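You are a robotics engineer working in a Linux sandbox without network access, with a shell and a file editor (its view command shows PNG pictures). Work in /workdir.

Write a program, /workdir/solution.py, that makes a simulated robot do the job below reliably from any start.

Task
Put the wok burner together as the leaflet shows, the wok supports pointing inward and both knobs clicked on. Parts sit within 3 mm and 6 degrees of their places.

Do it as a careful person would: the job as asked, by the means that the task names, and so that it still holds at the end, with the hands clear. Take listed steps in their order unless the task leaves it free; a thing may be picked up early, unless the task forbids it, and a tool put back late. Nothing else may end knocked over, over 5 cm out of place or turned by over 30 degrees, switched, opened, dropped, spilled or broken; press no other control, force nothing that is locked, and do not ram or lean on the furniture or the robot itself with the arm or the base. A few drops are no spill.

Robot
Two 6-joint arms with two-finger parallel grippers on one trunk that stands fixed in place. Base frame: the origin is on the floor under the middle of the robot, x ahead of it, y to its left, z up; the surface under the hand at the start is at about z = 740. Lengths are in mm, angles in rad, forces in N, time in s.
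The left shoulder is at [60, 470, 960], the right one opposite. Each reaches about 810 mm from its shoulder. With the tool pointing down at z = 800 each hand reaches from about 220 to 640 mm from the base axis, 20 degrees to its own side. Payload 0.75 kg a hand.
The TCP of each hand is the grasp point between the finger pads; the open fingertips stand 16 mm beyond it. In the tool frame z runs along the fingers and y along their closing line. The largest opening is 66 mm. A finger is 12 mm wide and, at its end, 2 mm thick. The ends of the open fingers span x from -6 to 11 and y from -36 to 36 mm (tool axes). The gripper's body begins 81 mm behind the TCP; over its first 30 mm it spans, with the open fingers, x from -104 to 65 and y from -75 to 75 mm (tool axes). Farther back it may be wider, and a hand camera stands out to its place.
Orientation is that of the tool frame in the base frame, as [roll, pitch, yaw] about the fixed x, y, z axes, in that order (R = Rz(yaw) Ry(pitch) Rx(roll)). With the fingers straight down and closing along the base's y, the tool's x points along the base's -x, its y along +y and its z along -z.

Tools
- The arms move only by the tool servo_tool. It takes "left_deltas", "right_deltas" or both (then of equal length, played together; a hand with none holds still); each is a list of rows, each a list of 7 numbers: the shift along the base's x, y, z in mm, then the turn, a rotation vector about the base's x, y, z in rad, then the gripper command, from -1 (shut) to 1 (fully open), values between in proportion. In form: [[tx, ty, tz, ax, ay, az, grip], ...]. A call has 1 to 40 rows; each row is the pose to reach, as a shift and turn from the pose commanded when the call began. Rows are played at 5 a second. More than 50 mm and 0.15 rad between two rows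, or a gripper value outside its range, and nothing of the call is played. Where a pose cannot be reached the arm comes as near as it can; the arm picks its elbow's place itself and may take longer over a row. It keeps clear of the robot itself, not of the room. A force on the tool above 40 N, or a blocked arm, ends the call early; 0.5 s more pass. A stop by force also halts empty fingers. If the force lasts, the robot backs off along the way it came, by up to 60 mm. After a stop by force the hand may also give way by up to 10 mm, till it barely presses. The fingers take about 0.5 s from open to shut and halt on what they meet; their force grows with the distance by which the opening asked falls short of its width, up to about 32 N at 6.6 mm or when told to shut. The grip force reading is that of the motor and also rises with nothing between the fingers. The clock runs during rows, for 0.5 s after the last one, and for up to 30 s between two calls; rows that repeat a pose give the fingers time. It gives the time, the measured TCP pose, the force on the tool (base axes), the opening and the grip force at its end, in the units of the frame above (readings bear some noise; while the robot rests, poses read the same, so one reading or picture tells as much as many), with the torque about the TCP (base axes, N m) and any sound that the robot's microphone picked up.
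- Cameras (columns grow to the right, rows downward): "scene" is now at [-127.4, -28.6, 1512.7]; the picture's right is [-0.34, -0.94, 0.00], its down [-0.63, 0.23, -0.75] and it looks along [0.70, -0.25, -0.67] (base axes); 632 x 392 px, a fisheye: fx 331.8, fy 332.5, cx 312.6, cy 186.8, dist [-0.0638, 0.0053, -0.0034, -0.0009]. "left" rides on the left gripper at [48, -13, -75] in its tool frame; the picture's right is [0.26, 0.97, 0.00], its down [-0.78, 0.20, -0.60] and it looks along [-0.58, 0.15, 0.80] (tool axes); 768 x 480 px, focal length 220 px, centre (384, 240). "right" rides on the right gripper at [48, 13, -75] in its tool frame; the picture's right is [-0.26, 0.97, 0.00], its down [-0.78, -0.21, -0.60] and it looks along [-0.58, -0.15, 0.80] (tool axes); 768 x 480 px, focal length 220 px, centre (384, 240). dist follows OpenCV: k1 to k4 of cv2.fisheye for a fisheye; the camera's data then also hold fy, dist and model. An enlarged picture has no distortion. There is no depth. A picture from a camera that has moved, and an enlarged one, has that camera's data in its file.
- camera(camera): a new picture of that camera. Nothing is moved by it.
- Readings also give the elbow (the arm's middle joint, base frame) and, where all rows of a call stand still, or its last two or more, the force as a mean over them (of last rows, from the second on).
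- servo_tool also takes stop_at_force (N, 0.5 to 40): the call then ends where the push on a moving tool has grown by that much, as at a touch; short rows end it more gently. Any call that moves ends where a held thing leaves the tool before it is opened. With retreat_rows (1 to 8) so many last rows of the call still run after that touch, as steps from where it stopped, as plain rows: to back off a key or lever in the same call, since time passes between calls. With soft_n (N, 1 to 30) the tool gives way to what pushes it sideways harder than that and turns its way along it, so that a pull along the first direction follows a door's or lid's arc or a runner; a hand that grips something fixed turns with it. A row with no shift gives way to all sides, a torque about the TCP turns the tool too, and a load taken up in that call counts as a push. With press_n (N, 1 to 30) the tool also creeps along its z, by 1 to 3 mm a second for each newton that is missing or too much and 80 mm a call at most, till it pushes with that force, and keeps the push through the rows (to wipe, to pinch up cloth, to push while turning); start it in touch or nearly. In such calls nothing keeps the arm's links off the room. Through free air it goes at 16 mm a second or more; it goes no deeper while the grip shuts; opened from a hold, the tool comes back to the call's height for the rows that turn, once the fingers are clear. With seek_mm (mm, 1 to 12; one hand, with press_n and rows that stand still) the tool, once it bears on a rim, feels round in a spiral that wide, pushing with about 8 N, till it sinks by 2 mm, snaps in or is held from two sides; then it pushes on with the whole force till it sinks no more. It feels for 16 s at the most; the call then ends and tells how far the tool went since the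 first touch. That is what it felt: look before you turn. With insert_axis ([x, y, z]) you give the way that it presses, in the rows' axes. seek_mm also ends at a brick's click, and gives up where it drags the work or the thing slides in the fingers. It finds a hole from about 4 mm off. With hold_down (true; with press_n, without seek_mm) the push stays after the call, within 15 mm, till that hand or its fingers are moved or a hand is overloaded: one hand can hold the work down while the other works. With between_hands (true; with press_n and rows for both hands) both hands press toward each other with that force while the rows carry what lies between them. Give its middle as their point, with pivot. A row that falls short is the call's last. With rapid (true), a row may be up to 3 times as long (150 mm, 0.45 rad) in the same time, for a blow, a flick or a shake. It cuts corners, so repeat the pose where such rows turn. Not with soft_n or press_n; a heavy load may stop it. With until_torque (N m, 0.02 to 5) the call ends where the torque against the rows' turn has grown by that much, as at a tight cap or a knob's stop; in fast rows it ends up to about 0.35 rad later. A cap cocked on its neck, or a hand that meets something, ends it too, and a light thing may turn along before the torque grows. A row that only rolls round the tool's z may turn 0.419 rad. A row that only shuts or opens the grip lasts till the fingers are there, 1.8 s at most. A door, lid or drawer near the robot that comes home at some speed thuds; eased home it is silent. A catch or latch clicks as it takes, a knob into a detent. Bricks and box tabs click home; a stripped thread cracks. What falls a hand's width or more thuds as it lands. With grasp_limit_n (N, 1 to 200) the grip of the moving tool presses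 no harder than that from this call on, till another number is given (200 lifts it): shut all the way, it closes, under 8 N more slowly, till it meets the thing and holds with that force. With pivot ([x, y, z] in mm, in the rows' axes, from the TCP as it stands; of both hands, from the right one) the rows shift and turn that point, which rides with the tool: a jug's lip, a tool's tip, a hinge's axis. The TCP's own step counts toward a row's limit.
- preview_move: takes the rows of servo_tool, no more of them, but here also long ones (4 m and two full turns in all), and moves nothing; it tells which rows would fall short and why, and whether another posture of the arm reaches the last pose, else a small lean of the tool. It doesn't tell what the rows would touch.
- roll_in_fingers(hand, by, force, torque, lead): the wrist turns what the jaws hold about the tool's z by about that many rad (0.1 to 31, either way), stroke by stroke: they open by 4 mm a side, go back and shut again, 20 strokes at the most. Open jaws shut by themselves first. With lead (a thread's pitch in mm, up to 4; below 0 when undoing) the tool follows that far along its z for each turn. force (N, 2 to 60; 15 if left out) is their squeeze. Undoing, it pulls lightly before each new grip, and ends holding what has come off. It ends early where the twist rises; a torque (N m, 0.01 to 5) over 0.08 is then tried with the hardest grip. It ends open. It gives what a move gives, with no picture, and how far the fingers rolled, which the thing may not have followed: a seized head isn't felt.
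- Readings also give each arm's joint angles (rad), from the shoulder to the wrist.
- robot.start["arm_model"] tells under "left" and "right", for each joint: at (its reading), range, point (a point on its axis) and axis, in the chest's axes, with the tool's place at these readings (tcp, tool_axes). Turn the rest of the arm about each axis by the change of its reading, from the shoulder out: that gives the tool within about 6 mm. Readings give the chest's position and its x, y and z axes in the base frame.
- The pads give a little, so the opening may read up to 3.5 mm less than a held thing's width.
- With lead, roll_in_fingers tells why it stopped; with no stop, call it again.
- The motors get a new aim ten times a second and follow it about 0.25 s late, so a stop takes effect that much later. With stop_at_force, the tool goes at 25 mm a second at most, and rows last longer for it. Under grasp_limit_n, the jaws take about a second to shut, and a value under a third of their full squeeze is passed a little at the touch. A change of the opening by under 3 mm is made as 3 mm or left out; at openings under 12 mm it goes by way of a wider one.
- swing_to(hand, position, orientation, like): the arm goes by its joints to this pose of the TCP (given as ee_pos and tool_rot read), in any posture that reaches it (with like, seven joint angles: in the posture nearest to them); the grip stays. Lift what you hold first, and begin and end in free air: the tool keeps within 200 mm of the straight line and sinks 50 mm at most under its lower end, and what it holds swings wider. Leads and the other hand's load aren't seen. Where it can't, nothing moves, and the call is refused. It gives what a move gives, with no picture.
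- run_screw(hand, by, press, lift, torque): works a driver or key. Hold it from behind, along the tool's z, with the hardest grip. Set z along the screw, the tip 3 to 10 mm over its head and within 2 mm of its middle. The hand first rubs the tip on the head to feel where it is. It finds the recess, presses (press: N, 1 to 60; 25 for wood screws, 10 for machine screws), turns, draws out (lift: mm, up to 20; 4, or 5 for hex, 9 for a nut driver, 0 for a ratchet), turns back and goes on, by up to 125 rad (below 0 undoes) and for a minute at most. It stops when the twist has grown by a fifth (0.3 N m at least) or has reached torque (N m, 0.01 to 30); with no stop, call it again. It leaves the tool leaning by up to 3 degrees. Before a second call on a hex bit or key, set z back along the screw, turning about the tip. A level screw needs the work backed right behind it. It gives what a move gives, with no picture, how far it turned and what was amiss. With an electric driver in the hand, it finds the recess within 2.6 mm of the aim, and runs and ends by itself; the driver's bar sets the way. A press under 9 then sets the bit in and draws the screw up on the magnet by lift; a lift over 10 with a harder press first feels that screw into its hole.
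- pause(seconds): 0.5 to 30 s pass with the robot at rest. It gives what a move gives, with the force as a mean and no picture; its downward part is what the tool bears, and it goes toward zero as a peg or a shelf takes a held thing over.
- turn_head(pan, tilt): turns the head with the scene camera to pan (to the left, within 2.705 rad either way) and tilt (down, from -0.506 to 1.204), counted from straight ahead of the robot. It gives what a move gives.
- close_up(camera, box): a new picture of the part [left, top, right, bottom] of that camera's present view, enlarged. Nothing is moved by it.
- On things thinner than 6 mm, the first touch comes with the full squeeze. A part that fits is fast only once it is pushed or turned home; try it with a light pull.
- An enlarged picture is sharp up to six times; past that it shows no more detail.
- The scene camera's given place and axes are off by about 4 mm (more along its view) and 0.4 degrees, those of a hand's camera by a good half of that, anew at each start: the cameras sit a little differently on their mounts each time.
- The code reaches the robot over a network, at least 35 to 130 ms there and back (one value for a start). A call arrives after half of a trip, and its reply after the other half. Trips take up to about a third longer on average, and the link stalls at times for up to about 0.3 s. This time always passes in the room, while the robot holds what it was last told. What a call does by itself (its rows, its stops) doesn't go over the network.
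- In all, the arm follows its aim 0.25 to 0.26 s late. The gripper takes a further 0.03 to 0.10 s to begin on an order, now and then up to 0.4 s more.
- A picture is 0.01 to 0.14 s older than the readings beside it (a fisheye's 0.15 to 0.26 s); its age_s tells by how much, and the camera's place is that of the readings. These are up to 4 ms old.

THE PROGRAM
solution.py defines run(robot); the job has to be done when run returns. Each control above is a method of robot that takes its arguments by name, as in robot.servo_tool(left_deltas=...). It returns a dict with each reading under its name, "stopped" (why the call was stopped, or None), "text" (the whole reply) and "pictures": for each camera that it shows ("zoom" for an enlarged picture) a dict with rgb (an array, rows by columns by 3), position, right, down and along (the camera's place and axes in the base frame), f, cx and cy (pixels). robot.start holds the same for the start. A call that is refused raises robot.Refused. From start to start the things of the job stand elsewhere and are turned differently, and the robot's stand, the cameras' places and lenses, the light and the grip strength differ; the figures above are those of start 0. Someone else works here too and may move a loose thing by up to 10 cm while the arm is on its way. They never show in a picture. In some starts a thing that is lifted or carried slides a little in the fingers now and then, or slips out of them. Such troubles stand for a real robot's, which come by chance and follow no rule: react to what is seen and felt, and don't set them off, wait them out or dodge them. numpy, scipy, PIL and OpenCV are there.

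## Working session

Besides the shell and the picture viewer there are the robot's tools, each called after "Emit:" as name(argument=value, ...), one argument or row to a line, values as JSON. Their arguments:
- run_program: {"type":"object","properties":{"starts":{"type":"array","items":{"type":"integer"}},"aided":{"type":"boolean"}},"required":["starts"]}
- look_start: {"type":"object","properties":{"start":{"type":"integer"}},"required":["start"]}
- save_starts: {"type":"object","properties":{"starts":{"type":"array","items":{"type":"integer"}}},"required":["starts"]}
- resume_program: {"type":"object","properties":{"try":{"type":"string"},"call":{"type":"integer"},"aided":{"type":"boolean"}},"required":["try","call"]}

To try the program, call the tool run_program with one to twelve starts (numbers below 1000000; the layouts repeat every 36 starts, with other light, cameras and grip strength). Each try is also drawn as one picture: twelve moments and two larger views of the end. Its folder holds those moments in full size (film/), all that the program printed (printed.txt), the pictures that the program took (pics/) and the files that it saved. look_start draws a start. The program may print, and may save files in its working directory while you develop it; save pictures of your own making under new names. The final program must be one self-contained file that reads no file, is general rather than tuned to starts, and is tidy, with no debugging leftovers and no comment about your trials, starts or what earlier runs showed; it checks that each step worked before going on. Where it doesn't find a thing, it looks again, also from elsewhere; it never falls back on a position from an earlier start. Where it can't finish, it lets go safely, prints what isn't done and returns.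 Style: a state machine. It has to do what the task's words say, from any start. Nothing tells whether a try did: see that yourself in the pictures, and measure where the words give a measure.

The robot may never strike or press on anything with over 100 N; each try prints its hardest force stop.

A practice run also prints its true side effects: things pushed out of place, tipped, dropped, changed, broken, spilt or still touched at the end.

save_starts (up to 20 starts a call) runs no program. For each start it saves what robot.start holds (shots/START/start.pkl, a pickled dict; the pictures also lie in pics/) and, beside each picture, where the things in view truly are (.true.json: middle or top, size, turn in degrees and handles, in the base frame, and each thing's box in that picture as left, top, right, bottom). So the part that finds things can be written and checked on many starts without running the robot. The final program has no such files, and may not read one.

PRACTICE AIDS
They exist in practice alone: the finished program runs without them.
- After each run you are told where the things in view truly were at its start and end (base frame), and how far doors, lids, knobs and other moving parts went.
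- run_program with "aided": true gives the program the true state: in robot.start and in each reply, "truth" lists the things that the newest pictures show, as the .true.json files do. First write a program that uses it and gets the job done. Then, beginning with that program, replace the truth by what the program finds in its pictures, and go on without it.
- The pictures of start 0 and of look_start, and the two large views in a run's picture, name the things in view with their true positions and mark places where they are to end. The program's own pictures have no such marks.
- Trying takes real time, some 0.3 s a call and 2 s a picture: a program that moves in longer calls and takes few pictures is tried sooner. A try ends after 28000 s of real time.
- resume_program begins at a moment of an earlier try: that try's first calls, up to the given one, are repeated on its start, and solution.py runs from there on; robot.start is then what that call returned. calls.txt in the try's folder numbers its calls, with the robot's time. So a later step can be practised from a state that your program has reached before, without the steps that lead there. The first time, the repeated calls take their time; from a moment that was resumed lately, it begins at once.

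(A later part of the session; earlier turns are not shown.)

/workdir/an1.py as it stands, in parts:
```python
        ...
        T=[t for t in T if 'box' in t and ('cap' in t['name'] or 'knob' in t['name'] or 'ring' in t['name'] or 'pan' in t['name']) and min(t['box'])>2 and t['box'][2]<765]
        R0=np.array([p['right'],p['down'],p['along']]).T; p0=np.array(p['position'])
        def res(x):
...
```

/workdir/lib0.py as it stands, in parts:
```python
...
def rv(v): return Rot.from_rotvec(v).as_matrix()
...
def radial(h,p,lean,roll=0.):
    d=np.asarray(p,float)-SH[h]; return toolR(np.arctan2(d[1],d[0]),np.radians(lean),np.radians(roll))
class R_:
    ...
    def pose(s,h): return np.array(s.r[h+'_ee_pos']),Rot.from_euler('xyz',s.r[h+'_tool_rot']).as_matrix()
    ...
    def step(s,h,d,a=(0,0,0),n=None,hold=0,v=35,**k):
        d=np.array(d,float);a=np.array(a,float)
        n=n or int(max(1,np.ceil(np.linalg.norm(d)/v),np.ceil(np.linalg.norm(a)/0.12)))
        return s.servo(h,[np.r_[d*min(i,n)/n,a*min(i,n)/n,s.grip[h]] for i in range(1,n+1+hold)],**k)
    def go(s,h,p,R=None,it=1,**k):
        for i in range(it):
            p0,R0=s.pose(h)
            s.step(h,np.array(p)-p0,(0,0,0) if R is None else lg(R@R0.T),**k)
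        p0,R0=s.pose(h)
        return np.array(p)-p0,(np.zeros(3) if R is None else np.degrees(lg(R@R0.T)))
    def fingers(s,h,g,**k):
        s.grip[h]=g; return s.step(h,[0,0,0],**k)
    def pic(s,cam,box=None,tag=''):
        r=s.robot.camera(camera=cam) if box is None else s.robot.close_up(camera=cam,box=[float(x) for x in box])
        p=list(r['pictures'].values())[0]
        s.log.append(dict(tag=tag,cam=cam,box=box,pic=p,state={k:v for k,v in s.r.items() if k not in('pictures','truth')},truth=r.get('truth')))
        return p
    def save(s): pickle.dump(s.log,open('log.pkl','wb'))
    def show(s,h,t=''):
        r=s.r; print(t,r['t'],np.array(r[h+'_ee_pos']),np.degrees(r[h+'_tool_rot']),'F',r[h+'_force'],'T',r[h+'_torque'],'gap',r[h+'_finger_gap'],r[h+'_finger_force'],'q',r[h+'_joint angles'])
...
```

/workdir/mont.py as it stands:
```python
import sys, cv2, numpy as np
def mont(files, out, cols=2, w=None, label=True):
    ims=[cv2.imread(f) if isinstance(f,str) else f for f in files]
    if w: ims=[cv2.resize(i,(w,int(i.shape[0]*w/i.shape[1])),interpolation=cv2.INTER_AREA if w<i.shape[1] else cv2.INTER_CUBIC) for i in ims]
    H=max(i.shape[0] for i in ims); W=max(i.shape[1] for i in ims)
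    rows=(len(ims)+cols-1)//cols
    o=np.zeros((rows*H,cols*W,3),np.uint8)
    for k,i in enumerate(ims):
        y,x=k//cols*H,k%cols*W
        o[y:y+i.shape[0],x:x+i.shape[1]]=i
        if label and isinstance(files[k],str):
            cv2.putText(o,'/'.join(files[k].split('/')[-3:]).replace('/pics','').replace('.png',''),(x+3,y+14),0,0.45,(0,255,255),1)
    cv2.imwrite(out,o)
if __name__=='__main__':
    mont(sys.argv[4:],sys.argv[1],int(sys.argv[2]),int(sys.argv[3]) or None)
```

View /workdir/v/a.png

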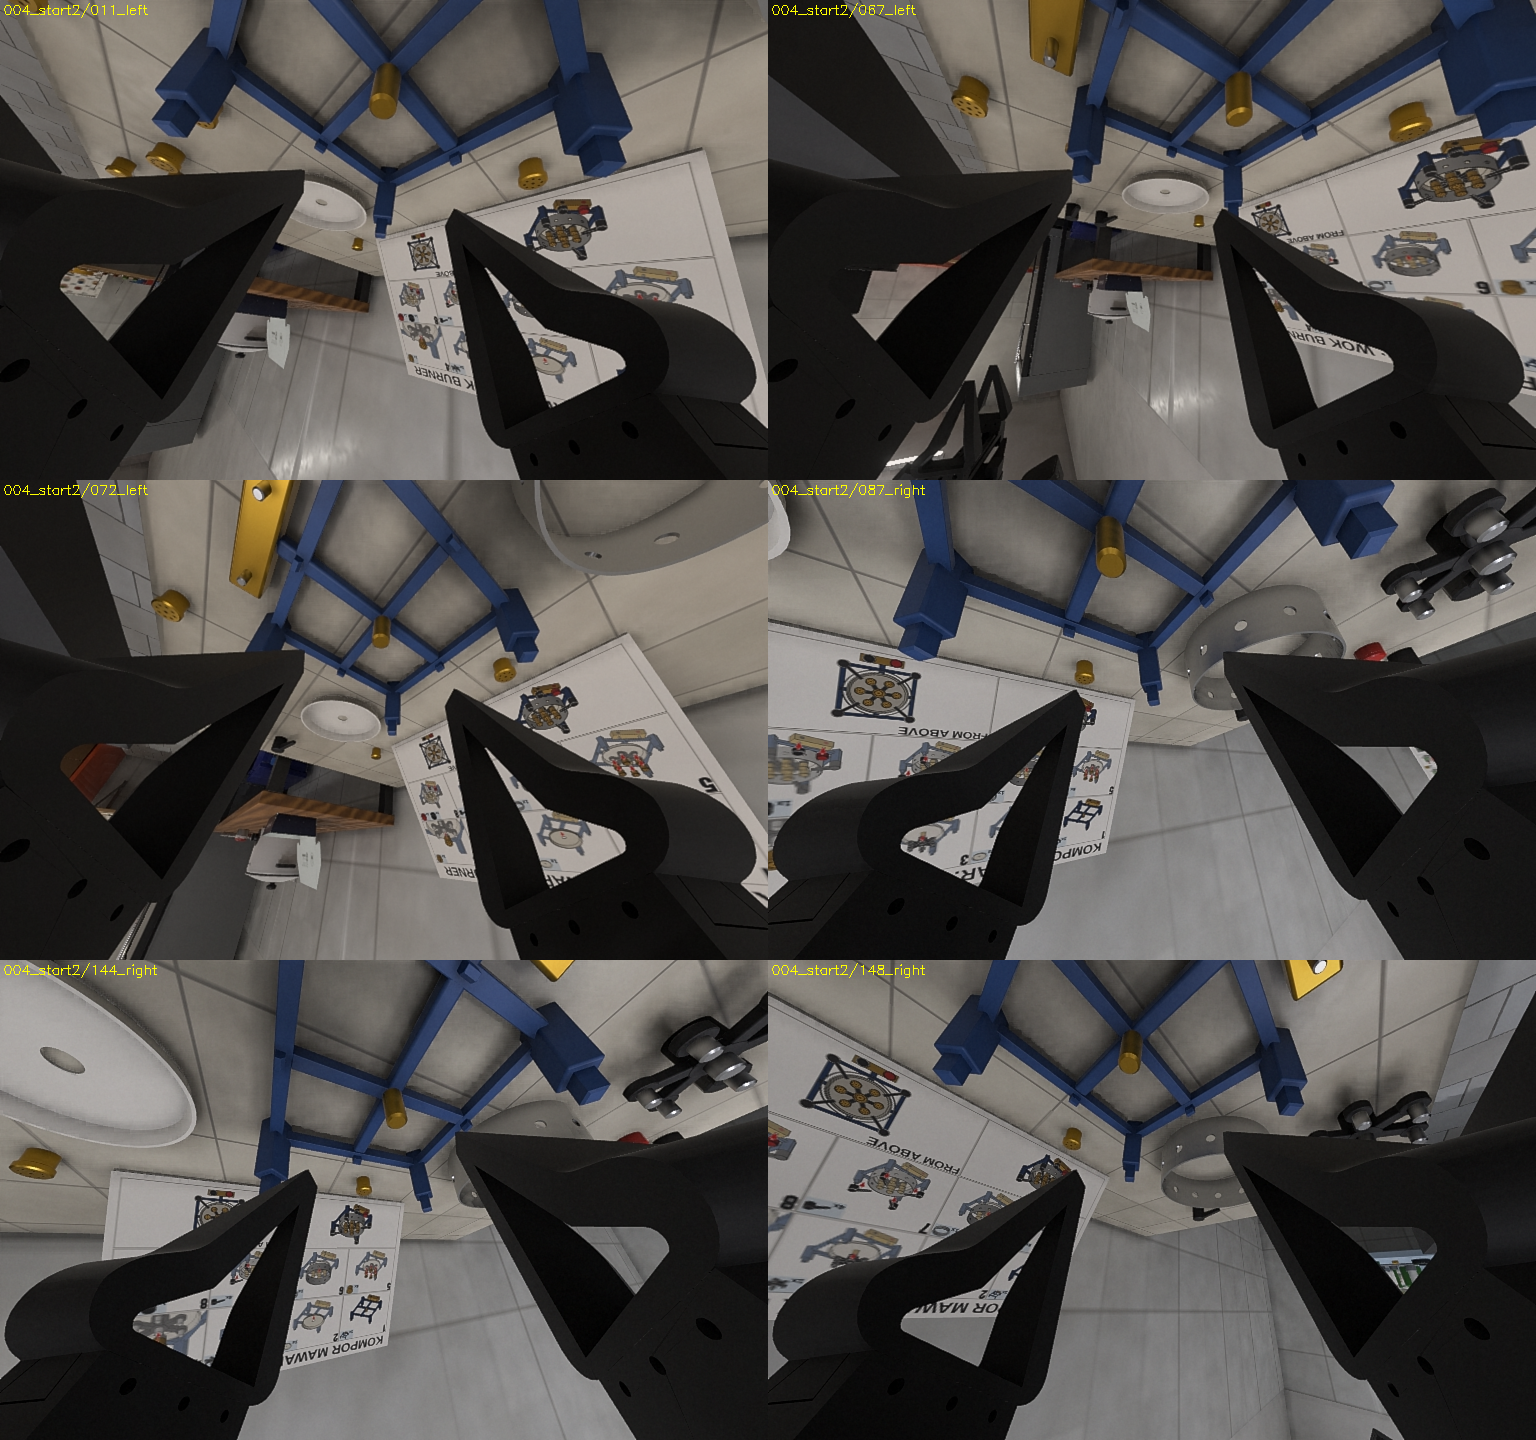

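```bash
cd /workdir; cat >> lib0.py <<'EOF'
from scipy.optimize import least_squares
def camR(p): return Rot.from_matrix(np.array([p['right'],p['down'],p['along']]).T).as_matrix()
def cylpts(c,r,z0,z1):
    a=np.linspace(0,2*np.pi,36)
    return np.vstack([np.c_[c[0]+r*np.cos(a),c[1]+r*np.sin(a),np.full(36,z)] for z in (z0,z1)])
def truth_err(p,T):
    T=[t for t in T if 'box' in t and any(k in t['name'] for k in('cap','knob')) and min(t['box'])>2 and t['box'][2]<765]
    R0=camR(p); p0=np.array(p['position'])
    def res(x):
        R=rv(x[3:])@R0; o=[]
        for t in T:
            q=(cylpts(t['centre'],t['size'][0]/2,*t['foot_top_z'])-p0-x[:3])@R
            uv=q[:,:2]/q[:,2:]*p['f']+[p['cx'],p['cy']]
            o+=list(np.r_[uv.min(0),uv.max(0)]-t['box'])
        return np.r_[o,x[:3]/10,x[3:]*5]
    r=least_squares(res,np.zeros(6),loss='soft_l1',f_scale=1.5)
    return r.x,len(T)
EOF
cat > exp.py <<'EOF'
def run(robot):
    b=R_(robot); T=robot.start['truth']
    def find(n,k=0): return [t for t in T if t['name']==n][k]
    b.go('left',[300,330,1050],radial('left',[300,330,1050],0))
    b.go('right',[300,-330,1050],radial('right',[300,-330,1050],0))
    b.r=robot.turn_head(pan=-0.15,tilt=0.88)
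    b.pic('scene',tag='scene')
    def pick(h,t,z,lean,off=(0,0),roll=0,R=None):
        P=np.r_[np.array(t['centre'][:2])+off,z]; R=radial(h,P,lean,roll) if R is None else R
        b.go(h,P+[0,0,130],R); b.go(h,P+[0,0,55],R,it=2)
        p=b.pic(h,tag=t['name']+' pre'); x,n=truth_err(p,b.log[-1]['truth'])
        b.pic(h,[264,60,504,210],tag=t['name']+' pre zoom')
        pp=b.pose(h)[0]; e=p['position']+x[:3]+rv(x[3:])@(pp-p['position'])-pp
        print(t['name'],n,e,np.degrees(x[3:]))
        R=rv(-x[3:])@R
        print(b.go(h,P-e+[0,0,25],R,it=2)); print(b.go(h,P-e,R,it=2)); b.pic(h,tag=t['name']+' at')
        b.fingers(h,-1); b.show(h,'grip'); p0=b.pose(h)[0]
        b.step(h,[0,0,120]); b.show(h,'lift'); b.pic(h,tag=t['name']+' held'); b.pic(h,[264,140,504,290],tag=t['name']+' held zoom')
        return p0,R
    def showit(h,name,R):
        o='left' if h=='right' else 'right'; s=1 if h=='right' else -1
        P=np.array([330,-s*40,1080.]); Rh=radial(h,P,20)
        b.go(h,b.pose(h)[0]*[1,1,0]+[0,0,1000]); b.go(h,P,Rh)
        Q=np.array([300,s*75,1010.]); 
        b.go(o,Q+[0,s*100,0],radial(o,Q,60)); b.go(o,Q,radial(o,Q,75),it=2)
        for k in range(2):
            p=b.pic(o,tag=name+' under'); q=(b.pose(h)[0]+[0,0,-8]-p['position'])@camR(p); u=q[:2]/q[2]*220+[384,240]
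            w=100 if 'head' in name else 64
            b.pic(o,[u[0]-w,u[1]-w*.625,u[0]+w,u[1]+w*.625],tag=name+' under zoom')
            if k==0: b.go(h,P,radial(h,P,70))
        b.go(h,P,Rh); b.go(o,[300,s*330,1050],radial(o,[300,s*330,1050],0))
    def put(h,p0,R):
        b.go(h,p0*[1,1,0]+[0,0,1000],R); b.go(h,p0+[0,0,20],R,it=2); b.go(h,p0+[0,0,1],R); b.fingers(h,1); b.step(h,[0,0,140])
    for h,n,k,z,off in (('right','small flame cap',3,757,0),('right','large flame cap',0,757,0),('right','wok support',0,758,-24.5),('left','red valve knob',0,756,0),('left','burner head',0,789,0)):
        t=find(n,k); a=np.radians(t['yaw'])
        p0,R=pick(h,t,z,20,off=(off*np.cos(a),off*np.sin(a)))
        showit(h,n,R); put(h,p0,R)
    b.save()
EOF
cat lib0.py exp.py > solution.py
```

```text
(no output)
```

Emit:
run_program(
  starts=[0],
  aided=true,
)

```text
start 0: the program crashed; ended at 127 s after 121 calls; force stops 3, the hardest at 46 N; side effects: burner red knob is still touched; picture: runs/005_start0/film.png
truly, at the start (base frame, mm): enamel drip pan middle [580.0, -329.0, 749.0], turned -90.0 degrees; burner head middle [332.0, 133.0, 767.0], turned 15.0 degrees; small flame cap middle [426.0, -544.0, 752.0], turned -106.0 degrees; small flame cap middle [303.0, -438.0, 752.0], turned 82.0 degrees; small flame cap middle [429.0, -325.0, 752.0], turned 56.0 degrees; small flame cap middle [345.0, -287.0, 752.0], turned 47.0 degrees; small flame cap middle [285.0, 10.0, 752.0], turned 23.0 degrees; small flame cap middle [582.0, -549.0, 752.0], turned -107.0 degrees; large flame cap middle [302.0, -364.0, 752.0], turned -17.0 degrees; wind ring middle [512.0, 157.0, 770.0], turned 174.0 degrees; wok support middle [482.0, -468.0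, 757.0], turned 119.0 degrees; wok support middle [713.0, -384.0, 757.0], turned -79.0 degrees; wok support middle [700.0, 264.0, 757.0], turned -141.0 degrees; wok support middle [393.0, 356.0, 757.0], turned 103.0 degrees; red valve knob middle [358.0, 268.0, 751.0], turned -78.0 degrees; black valve knob middle [302.0, 342.0, 751.0], turned -91.0 degrees
truly, at the end (base frame, mm): enamel drip pan middle [580.0, -329.0, 749.0], turned -90.0 degrees; burner head middle [332.0, 133.0, 767.0], turned 15.0 degrees; small flame cap middle [303.0, -438.0, 752.0], turned 82.0 degrees; small flame cap middle [347.0, -291.0, 752.0], turned 43.0 degrees; small flame cap middle [285.0, 10.0, 752.0], turned 23.0 degrees; small flame cap middle [582.0, -549.0, 752.0], turned -107.0 degrees; large flame cap middle [374.0, -407.0, 752.0], turned -25.0 degrees; wind ring middle [512.0, 157.0, 770.0], turned 174.0 degrees; wok support middle [459.0, -459.0, 757.0], turned 102.0 degrees; wok support middle [713.0, -384.0, 757.0], turned -79.0 degrees; wok support middle [700.0, 264.0, 757.0], turned -141.0 degrees; wok support middle [393.0, 356.0, 757.0], turned 103.0 degrees; red valve knob middle [356.0, 234.0, 840.0], turned -86.0 degrees; black valve knob middle [302.0, 342.0, 751.0], turned -91.0 degrees; burner frame middle [440.0, -95.0, 785.0], turned -90.0 degrees
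0.07, -0.127, 0.066]
lift 48.7 [ 299.9 -370.6  870.8] [-179.51   19.31 -156.88] F [-0.5, -0.1, -10.2] T [0.05, -0.26, -0.03] gap 0.0 25.7 q [0.398, -0.278, 0.0, 2.604, -0.014, 0.48, 0.007]
STOPPED stopped in row 1 (right hand): the force on the tool passed its limit at 40 N (the readings are from after the stop); the commanded pose is now the measured one
wok support 0 [0. 0. 0.] [0. 0. 0.]
(array([-1.22, -0.33,  1.2 ]), array([ 0.01, -0.29, -0.06]))
(array([-4.72,  0.77, -3.1 ]), array([-0.13,  1.21,  0.43]))
grip 81.6 [ 496.  -493.4  758.6] [-179.91   20.8   176.99] F [3.9, -1.8, 4.8] T [-0.02, -0.02, -0.01] gap 0.0 22.6 q [-0.052, 0.504, 0.0, 2.04, -0.009, 0.234, 0.007]
lift 83.0 [ 486.  -491.2  858.1] [180.02  17.7  177.1 ] F [-2.9, 1.6, -8.2] T [-0.01, -0.28, -0.05] gap 0.0 23.1 q [-0.049, 0.25, 0.0, 1.997, -0.002, 0.588, 0.002]
red valve knob 0 [0. 0. 0.] [0. 0. 0.]
(array([-1.9,  3.5, -0.2]), array([-0.69,  0.95,  0.04]))
STOPPED stopped in row 1 (left hand): the arm was blocked (hand on something outside); the commanded pose is now the measured one
(array([ 4.9, -0.3, -1.9]), array([-1.1 ,  0.56,  1.67]))
grip 117.7 [353.6 268.7 758.1] [178.59  19.88 143.93] F [1.0, 0.6, 1.4] T [0.22, 0.29, 0.09] gap 30.8 31.9 q [0.611, 0.368, 0.0, 2.346, 2.927, -0.084, -2.946]
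lift 118.8 [352.7 271.7 787.6] [176.7   19.02 139.97] F [-3.7, -11.1, -15.6] T [0.92, -1.13, -2.49] gap 30.8 31.8 q [0.613, 0.262, 0.0, 2.346, 2.993, -0.201, -3.079]
Traceback (most recent call last):
  File "solution.py", line 116, in run
    showit(h,n,R); put(h,p0,R)
    ~~~~~~^^^^^^^
  File "solution.py", line 108, in showit
    b.pic(o,[u[0]-w,u[1]-w*.625,u[0]+w,u[1]+w*.625],tag=name+' under zoom')
    ~~~~~^^^^^^^^^^^^^^^^^^^^^^^^^^^^^^^^^^^^^^^^^^^^^^^^^^^^^^^^^^^^^^^^^^
  File "solution.py", line 33, in pic
    r=s.robot.camera(camera=cam) if box is None else s.robot.close_up(camera=cam,box=[float(x) for x in box])
                                                     ~~~~~~~~~~~~~~~~^^^^^^^^^^^^^^^^^^^^^^^^^^^^^^^^^^^^^^^^
Refused: -27.784159808326308 is not a number from 0 to 480
```

```bash
cd /workdir; head -24 runs/005_start0/printed.txt | cut -c1-220; ls runs/005_start0/pics | grep png | tr '\n' ' '; python3 mont.py v/a.png 3 600 $(ls runs/005_start0/pics/*.png | sed -n '5,19p')
```

```text
small flame cap 0 [0. 0. 0.] [0. 0. 0.]
(array([0.2, 0.9, 1.3]), array([ 0.18, -0.02, -0.05]))
(array([ 0.7,  0.9, -1.5]), array([-0.13,  0.05,  0.04]))
STOPPED stopped in row 1 (right hand): the force on the tool passed its limit at 40 N (the readings are from after the stop); the commanded pose is now the measured one
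grip 13.9 [ 344.7 -288.5  758.2] [ 179.91   20.11 -147.31] F [-5.7, 1.6, 0.8] T [0.08, -0.17, -0.11] gap 45.5 0.0 q [0.565, 0.337, 0.0, 2.416, 0.077, 0.04, -0.082]
lift 15.3 [ 342.8 -292.7  867. ] [-180.02   18.56 -147.31] F [-0.9, -0.9, -10.6] T [0.16, -0.2, -0.04] gap 22.0 32.2 q [0.559, -0.028, 0.0, 2.353, 0.009, 0.494, -0.021]
large flame cap 0 [0. 0. 0.] [0. 0. 0.]
(array([-2. , -1.3,  0.2]), array([-0.29,  0.31,  0.08]))
(array([-0.7, -1.5, -2.1]), array([-0.43,  0.24,  0.13]))
STOPPED stopped in row 1 (right hand): the force on the tool passed its limit at 46 N (the readings are from after the stop); the commanded pose is now the measured one
grip 47.3 [ 303.7 -364.7  758.9] [ 179.51   20.51 -156.88] F [-5.3, 2.9, 5.6] T [-0.21, -0.24, -0.24] gap 51.9 0.0 q [0.401, 0.232, 0.0, 2.679, -0.07, -0.127, 0.066]
lift 48.7 [ 299.9 -370.6  870.8] [-179.51   19.31 -156.88] F [-0.5, -0.1, -10.2] T [0.05, -0.26, -0.03] gap 0.0 25.7 q [0.398, -0.278, 0.0, 2.604, -0.014, 0.48, 0.007]
STOPPED stopped in row 1 (right hand): the force on the tool passed its limit at 40 N (the readings are from after the stop); the commanded pose is now the measured one
wok support 0 [0. 0. 0.] [0. 0. 0.]
(array([-1.22, -0.33,  1.2 ]), array([ 0.01, -0.29, -0.06]))
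(array([-4.72,  0.77, -3.1 ]), array([-0.13,  1.21,  0.43]))
grip 81.6 [ 496.  -493.4  758.6] [-179.91   20.8   176.99] F [3.9, -1.8, 4.8] T [-0.02, -0.02, -0.01] gap 0.0 22.6 q [-0.052, 0.504, 0.0, 2.04, -0.009, 0.234, 0.007]
lift 83.0 [ 486.  -491.2  858.1] [180.02  17.7  177.1 ] F [-2.9, 1.6, -8.2] T [-0.01, -0.28, -0.05] gap 0.0 23.1 q [-0.049, 0.25, 0.0, 1.997, -0.002, 0.588, 0.002]
red valve knob 0 [0. 0. 0.] [0. 0. 0.]
(array([-1.9,  3.5, -0.2]), array([-0.69,  0.95,  0.04]))
STOPPED stopped in row 1 (left hand): the arm was blocked (hand on something outside); the commanded pose is now the measured one
(array([ 4.9, -0.3, -1.9]), array([-1.1 ,  0.56,  1.67]))
grip 117.7 [353.6 268.7 758.1] [178.59  19.88 143.93] F [1.0, 0.6, 1.4] T [0.22, 0.29, 0.09] gap 30.8 31.9 q [0.611, 0.368, 0.0, 2.346, 2.927, -0.084, -2.946]
lift 118.8 [352.7 271.7 787.6] [176.7   19.02 139.97] F [-3.7, -11.1, -15.6] T [0.92, -1.13, -2.49] gap 30.8 31.8 q [0.613, 0.262, 0.0, 2.346, 2.993, -0.201, -3.079]
000_left.png 000_right.png 000_scene.png 005_scene.png 009_right.png 010_zoom.png 016_right.png 019_right.png 020_zoom.png 028_left.png 029_zoom.png 032_left.png 033_zoom.png 047_right.png 048_zoom.png 054_right.png 057_right.png 058_zoom.png 066_left.png 067_zoom.png 069_left.png 070_zoom.png 085_right.png 086_zoom.png 092_right.png 095_right.png 096_zoom.png 104_left.png 105_zoom.png 107_left.png 108_zoom.png 123_left.png 124_zoom.png 130_left.png 133_left.png 134_zoom.png 141_right.png 
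```

View /workdir/v/a.png

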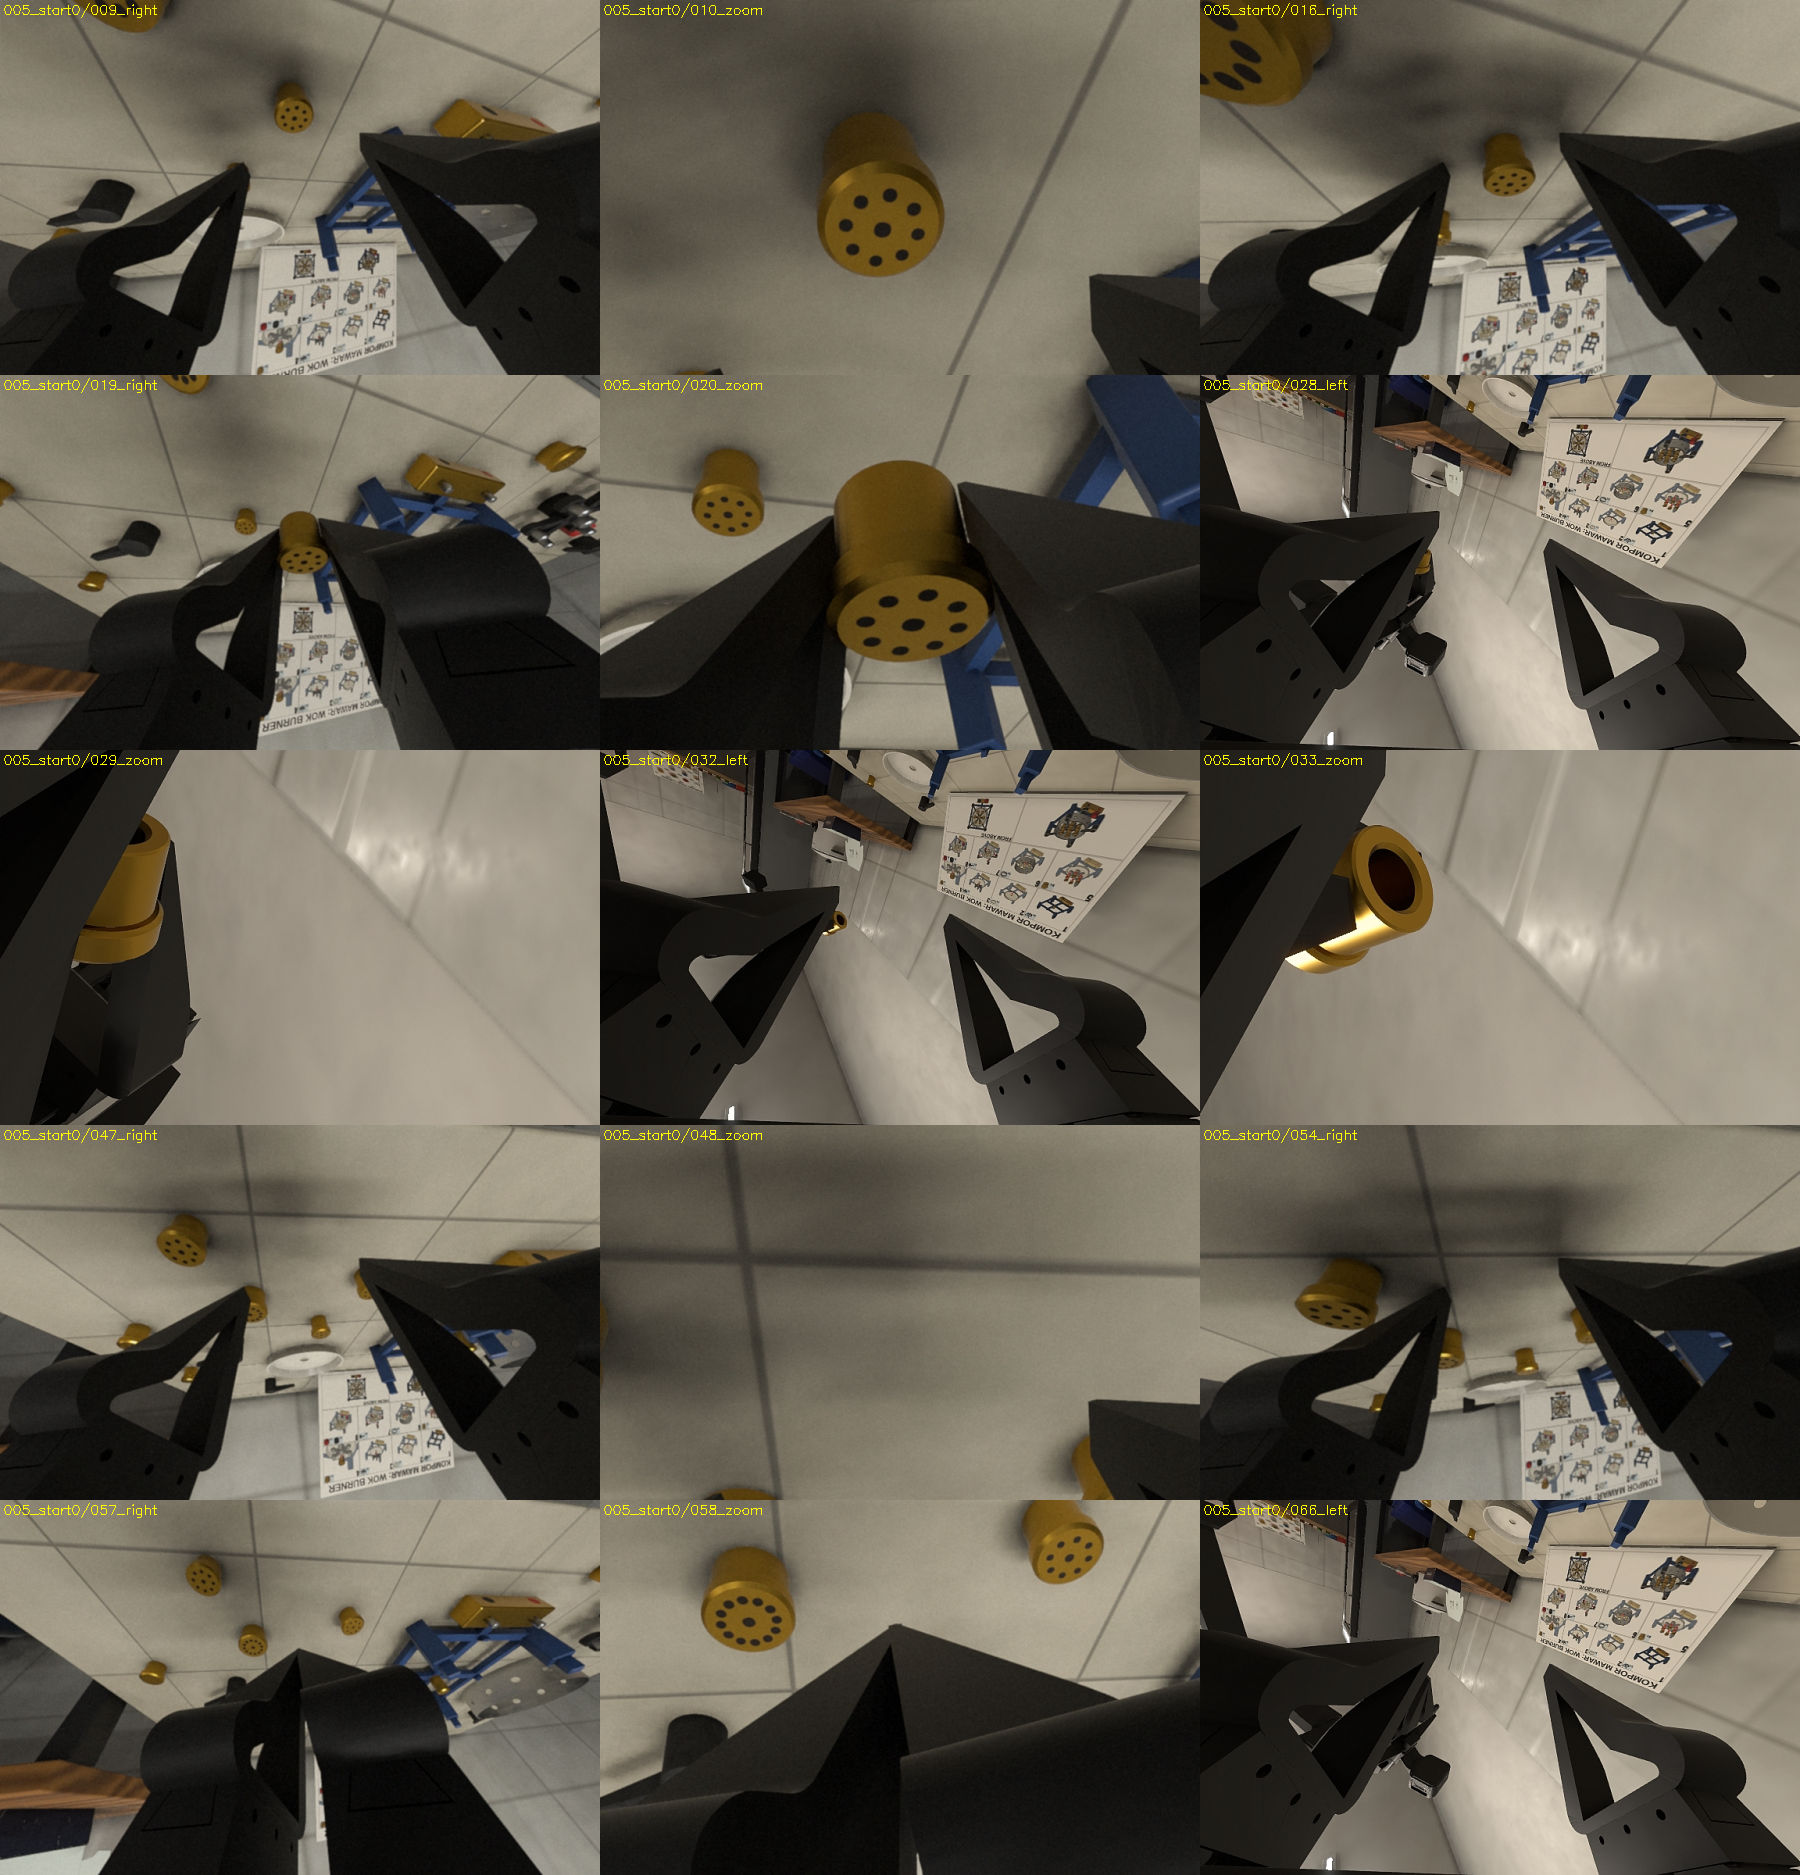

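```bash
cd /workdir; P=runs/005_start0/pics; python3 mont.py v/a.png 2 0 $P/085_right.png $P/086_zoom.png $P/123_left.png $P/124_zoom.png $P/133_left.png $P/134_zoom.png; cat $P/134_zoom.json; python3 - <<'EOF'
import pickle
L=pickle.load(open('/workdir/runs/004_start2/log.pkl','rb'))
print(L[5]['truth'][:2]); print(L[1]['truth'][:2])
EOF
```

```text
{"position": [289.2, 303.4, 842.1], "right": [0.4213, 0.9064, -0.0311], "down": [0.5202, -0.2135, 0.827], "along": [0.7429, -0.3645, -0.5614], "f": 703.9, "cx": 384.0, "cy": 320.0, "age_s": 0.017}[{'name': 'enamel drip pan', 'centre': [479.0, -377.0, 749.0], 'size': [156.0, 156.0, 18.0], 'yaw': -108.0, 'tilt': 0, 'foot_top_z': [740.0, 758.0]}, {'name': 'burner head', 'centre': [263.0, 99.0, 767.0], 'size': [114.0, 102.0, 55.0], 'yaw': -85.0, 'tilt': 0, 'foot_top_z': [740.0, 795.0]}]
[{'name': 'enamel drip pan', 'centre': [479.0, -377.0, 749.0], 'size': [156.0, 156.0, 18.0], 'yaw': -108.0, 'tilt': 0, 'foot_top_z': [740.0, 758.0]}, {'name': 'burner head', 'centre': [263.0, 99.0, 767.0], 'size': [114.0, 102.0, 55.0], 'yaw': -85.0, 'tilt': 0, 'foot_top_z': [740.0, 795.0]}]
```

View /workdir/v/a.png

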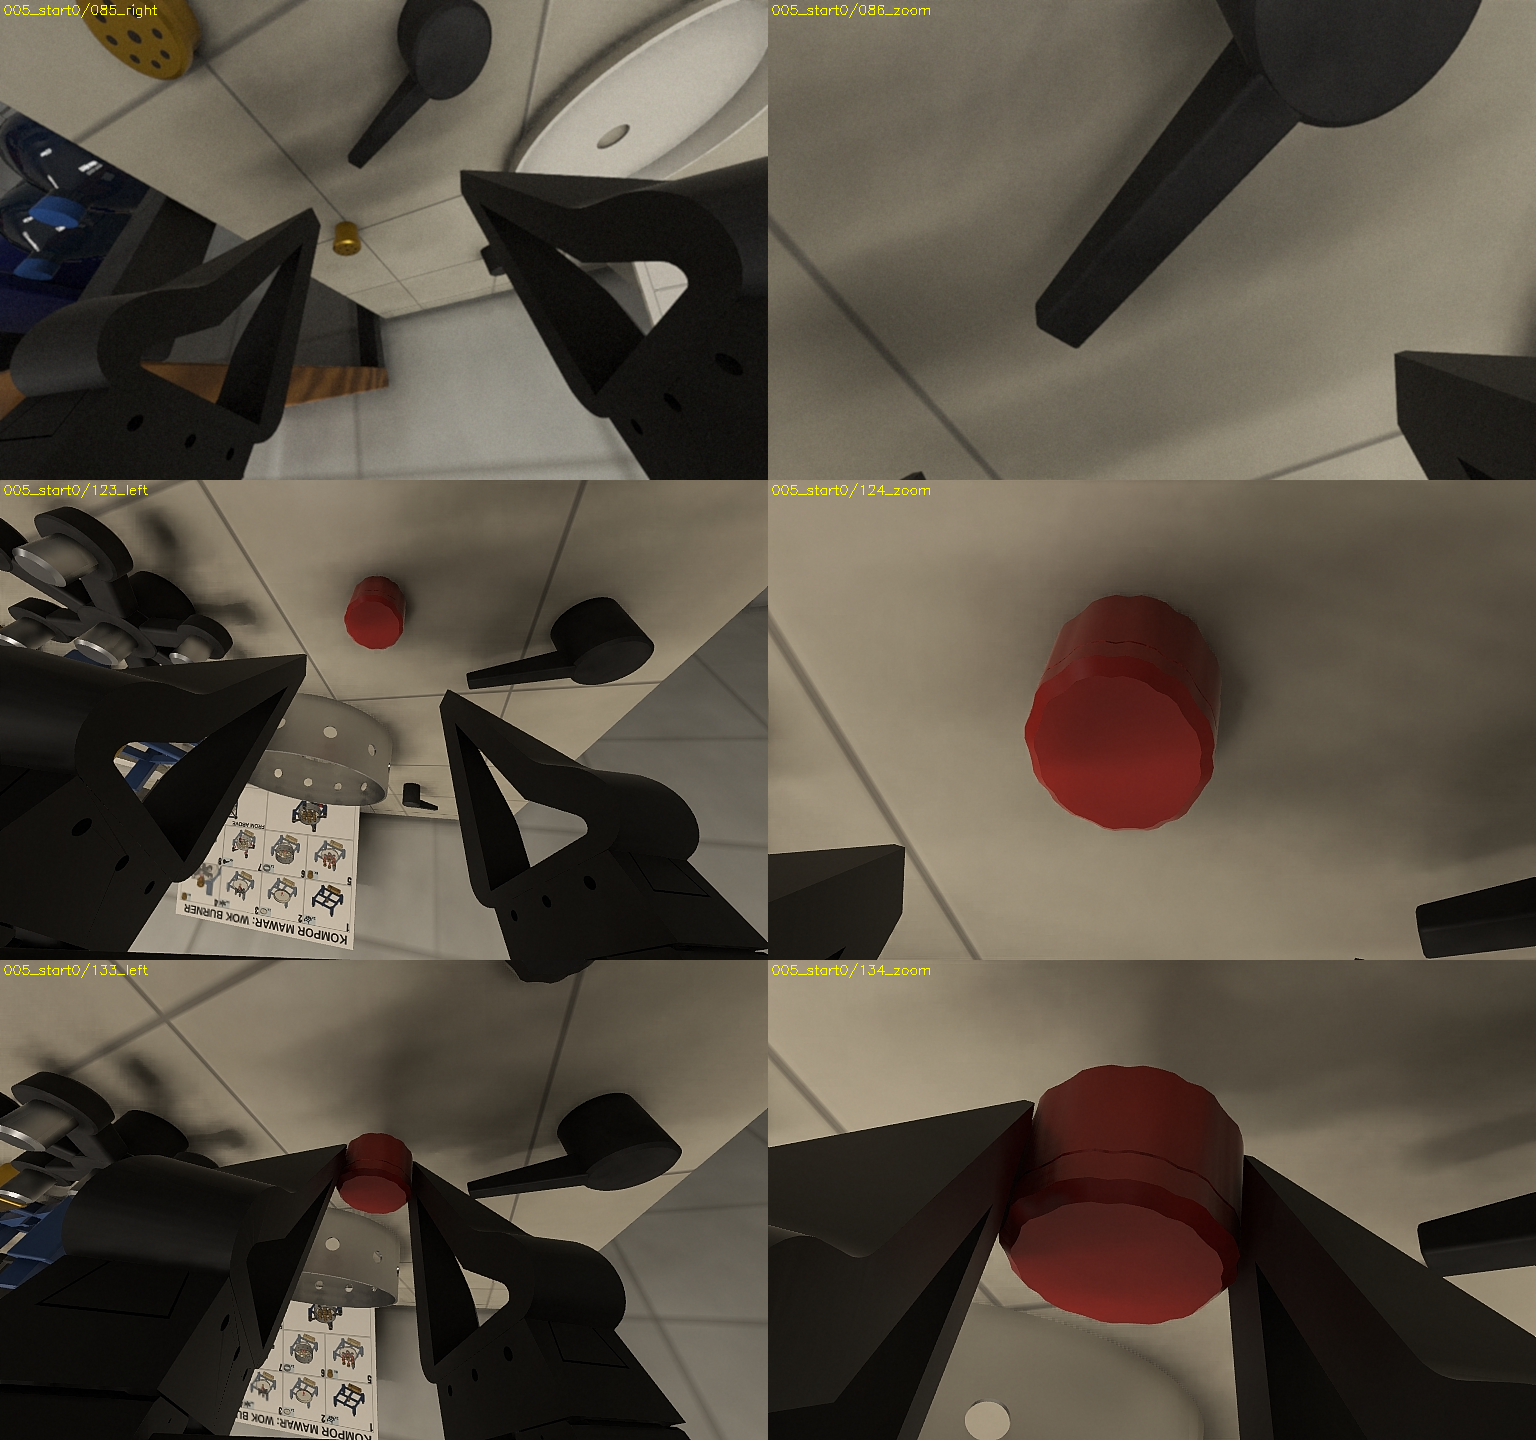

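```bash
cd /workdir; python3 - <<'EOF'
import cv2
from mont import mont
a=cv2.imread('runs/004_start2/pics/087_right.png'); b=cv2.imread('runs/004_start2/pics/072_left.png')
import glob
z=sorted(glob.glob('runs/004_start2/pics/*zoom.png'))[0]
up=lambda i,k:cv2.resize(i,None,fx=k,fy=k,interpolation=cv2.INTER_CUBIC)
mont([up(a[0:240,100:480],2.4),up(b[0:240,200:580],2.4),up(cv2.imread('runs/002_start0/pics/008_zoom.png')[0:316,60:560],1.82),up(cv2.imread('runs/002_start0/pics/008_zoom.png')[270:586,100:600],1.82)],'v/a.png',2)
EOF
cat runs/002_start0/pics/008_zoom.json
```

```text
{"position": [-127.3, -28.6, 1512.7], "right": [-0.3381, -0.9411, 0.0], "down": [-0.6277, 0.2255, -0.7451], "along": [0.7012, -0.2519, -0.667], "f": 1748.6, "cx": 591.2, "cy": -44.7, "age_s": 0.169}
```

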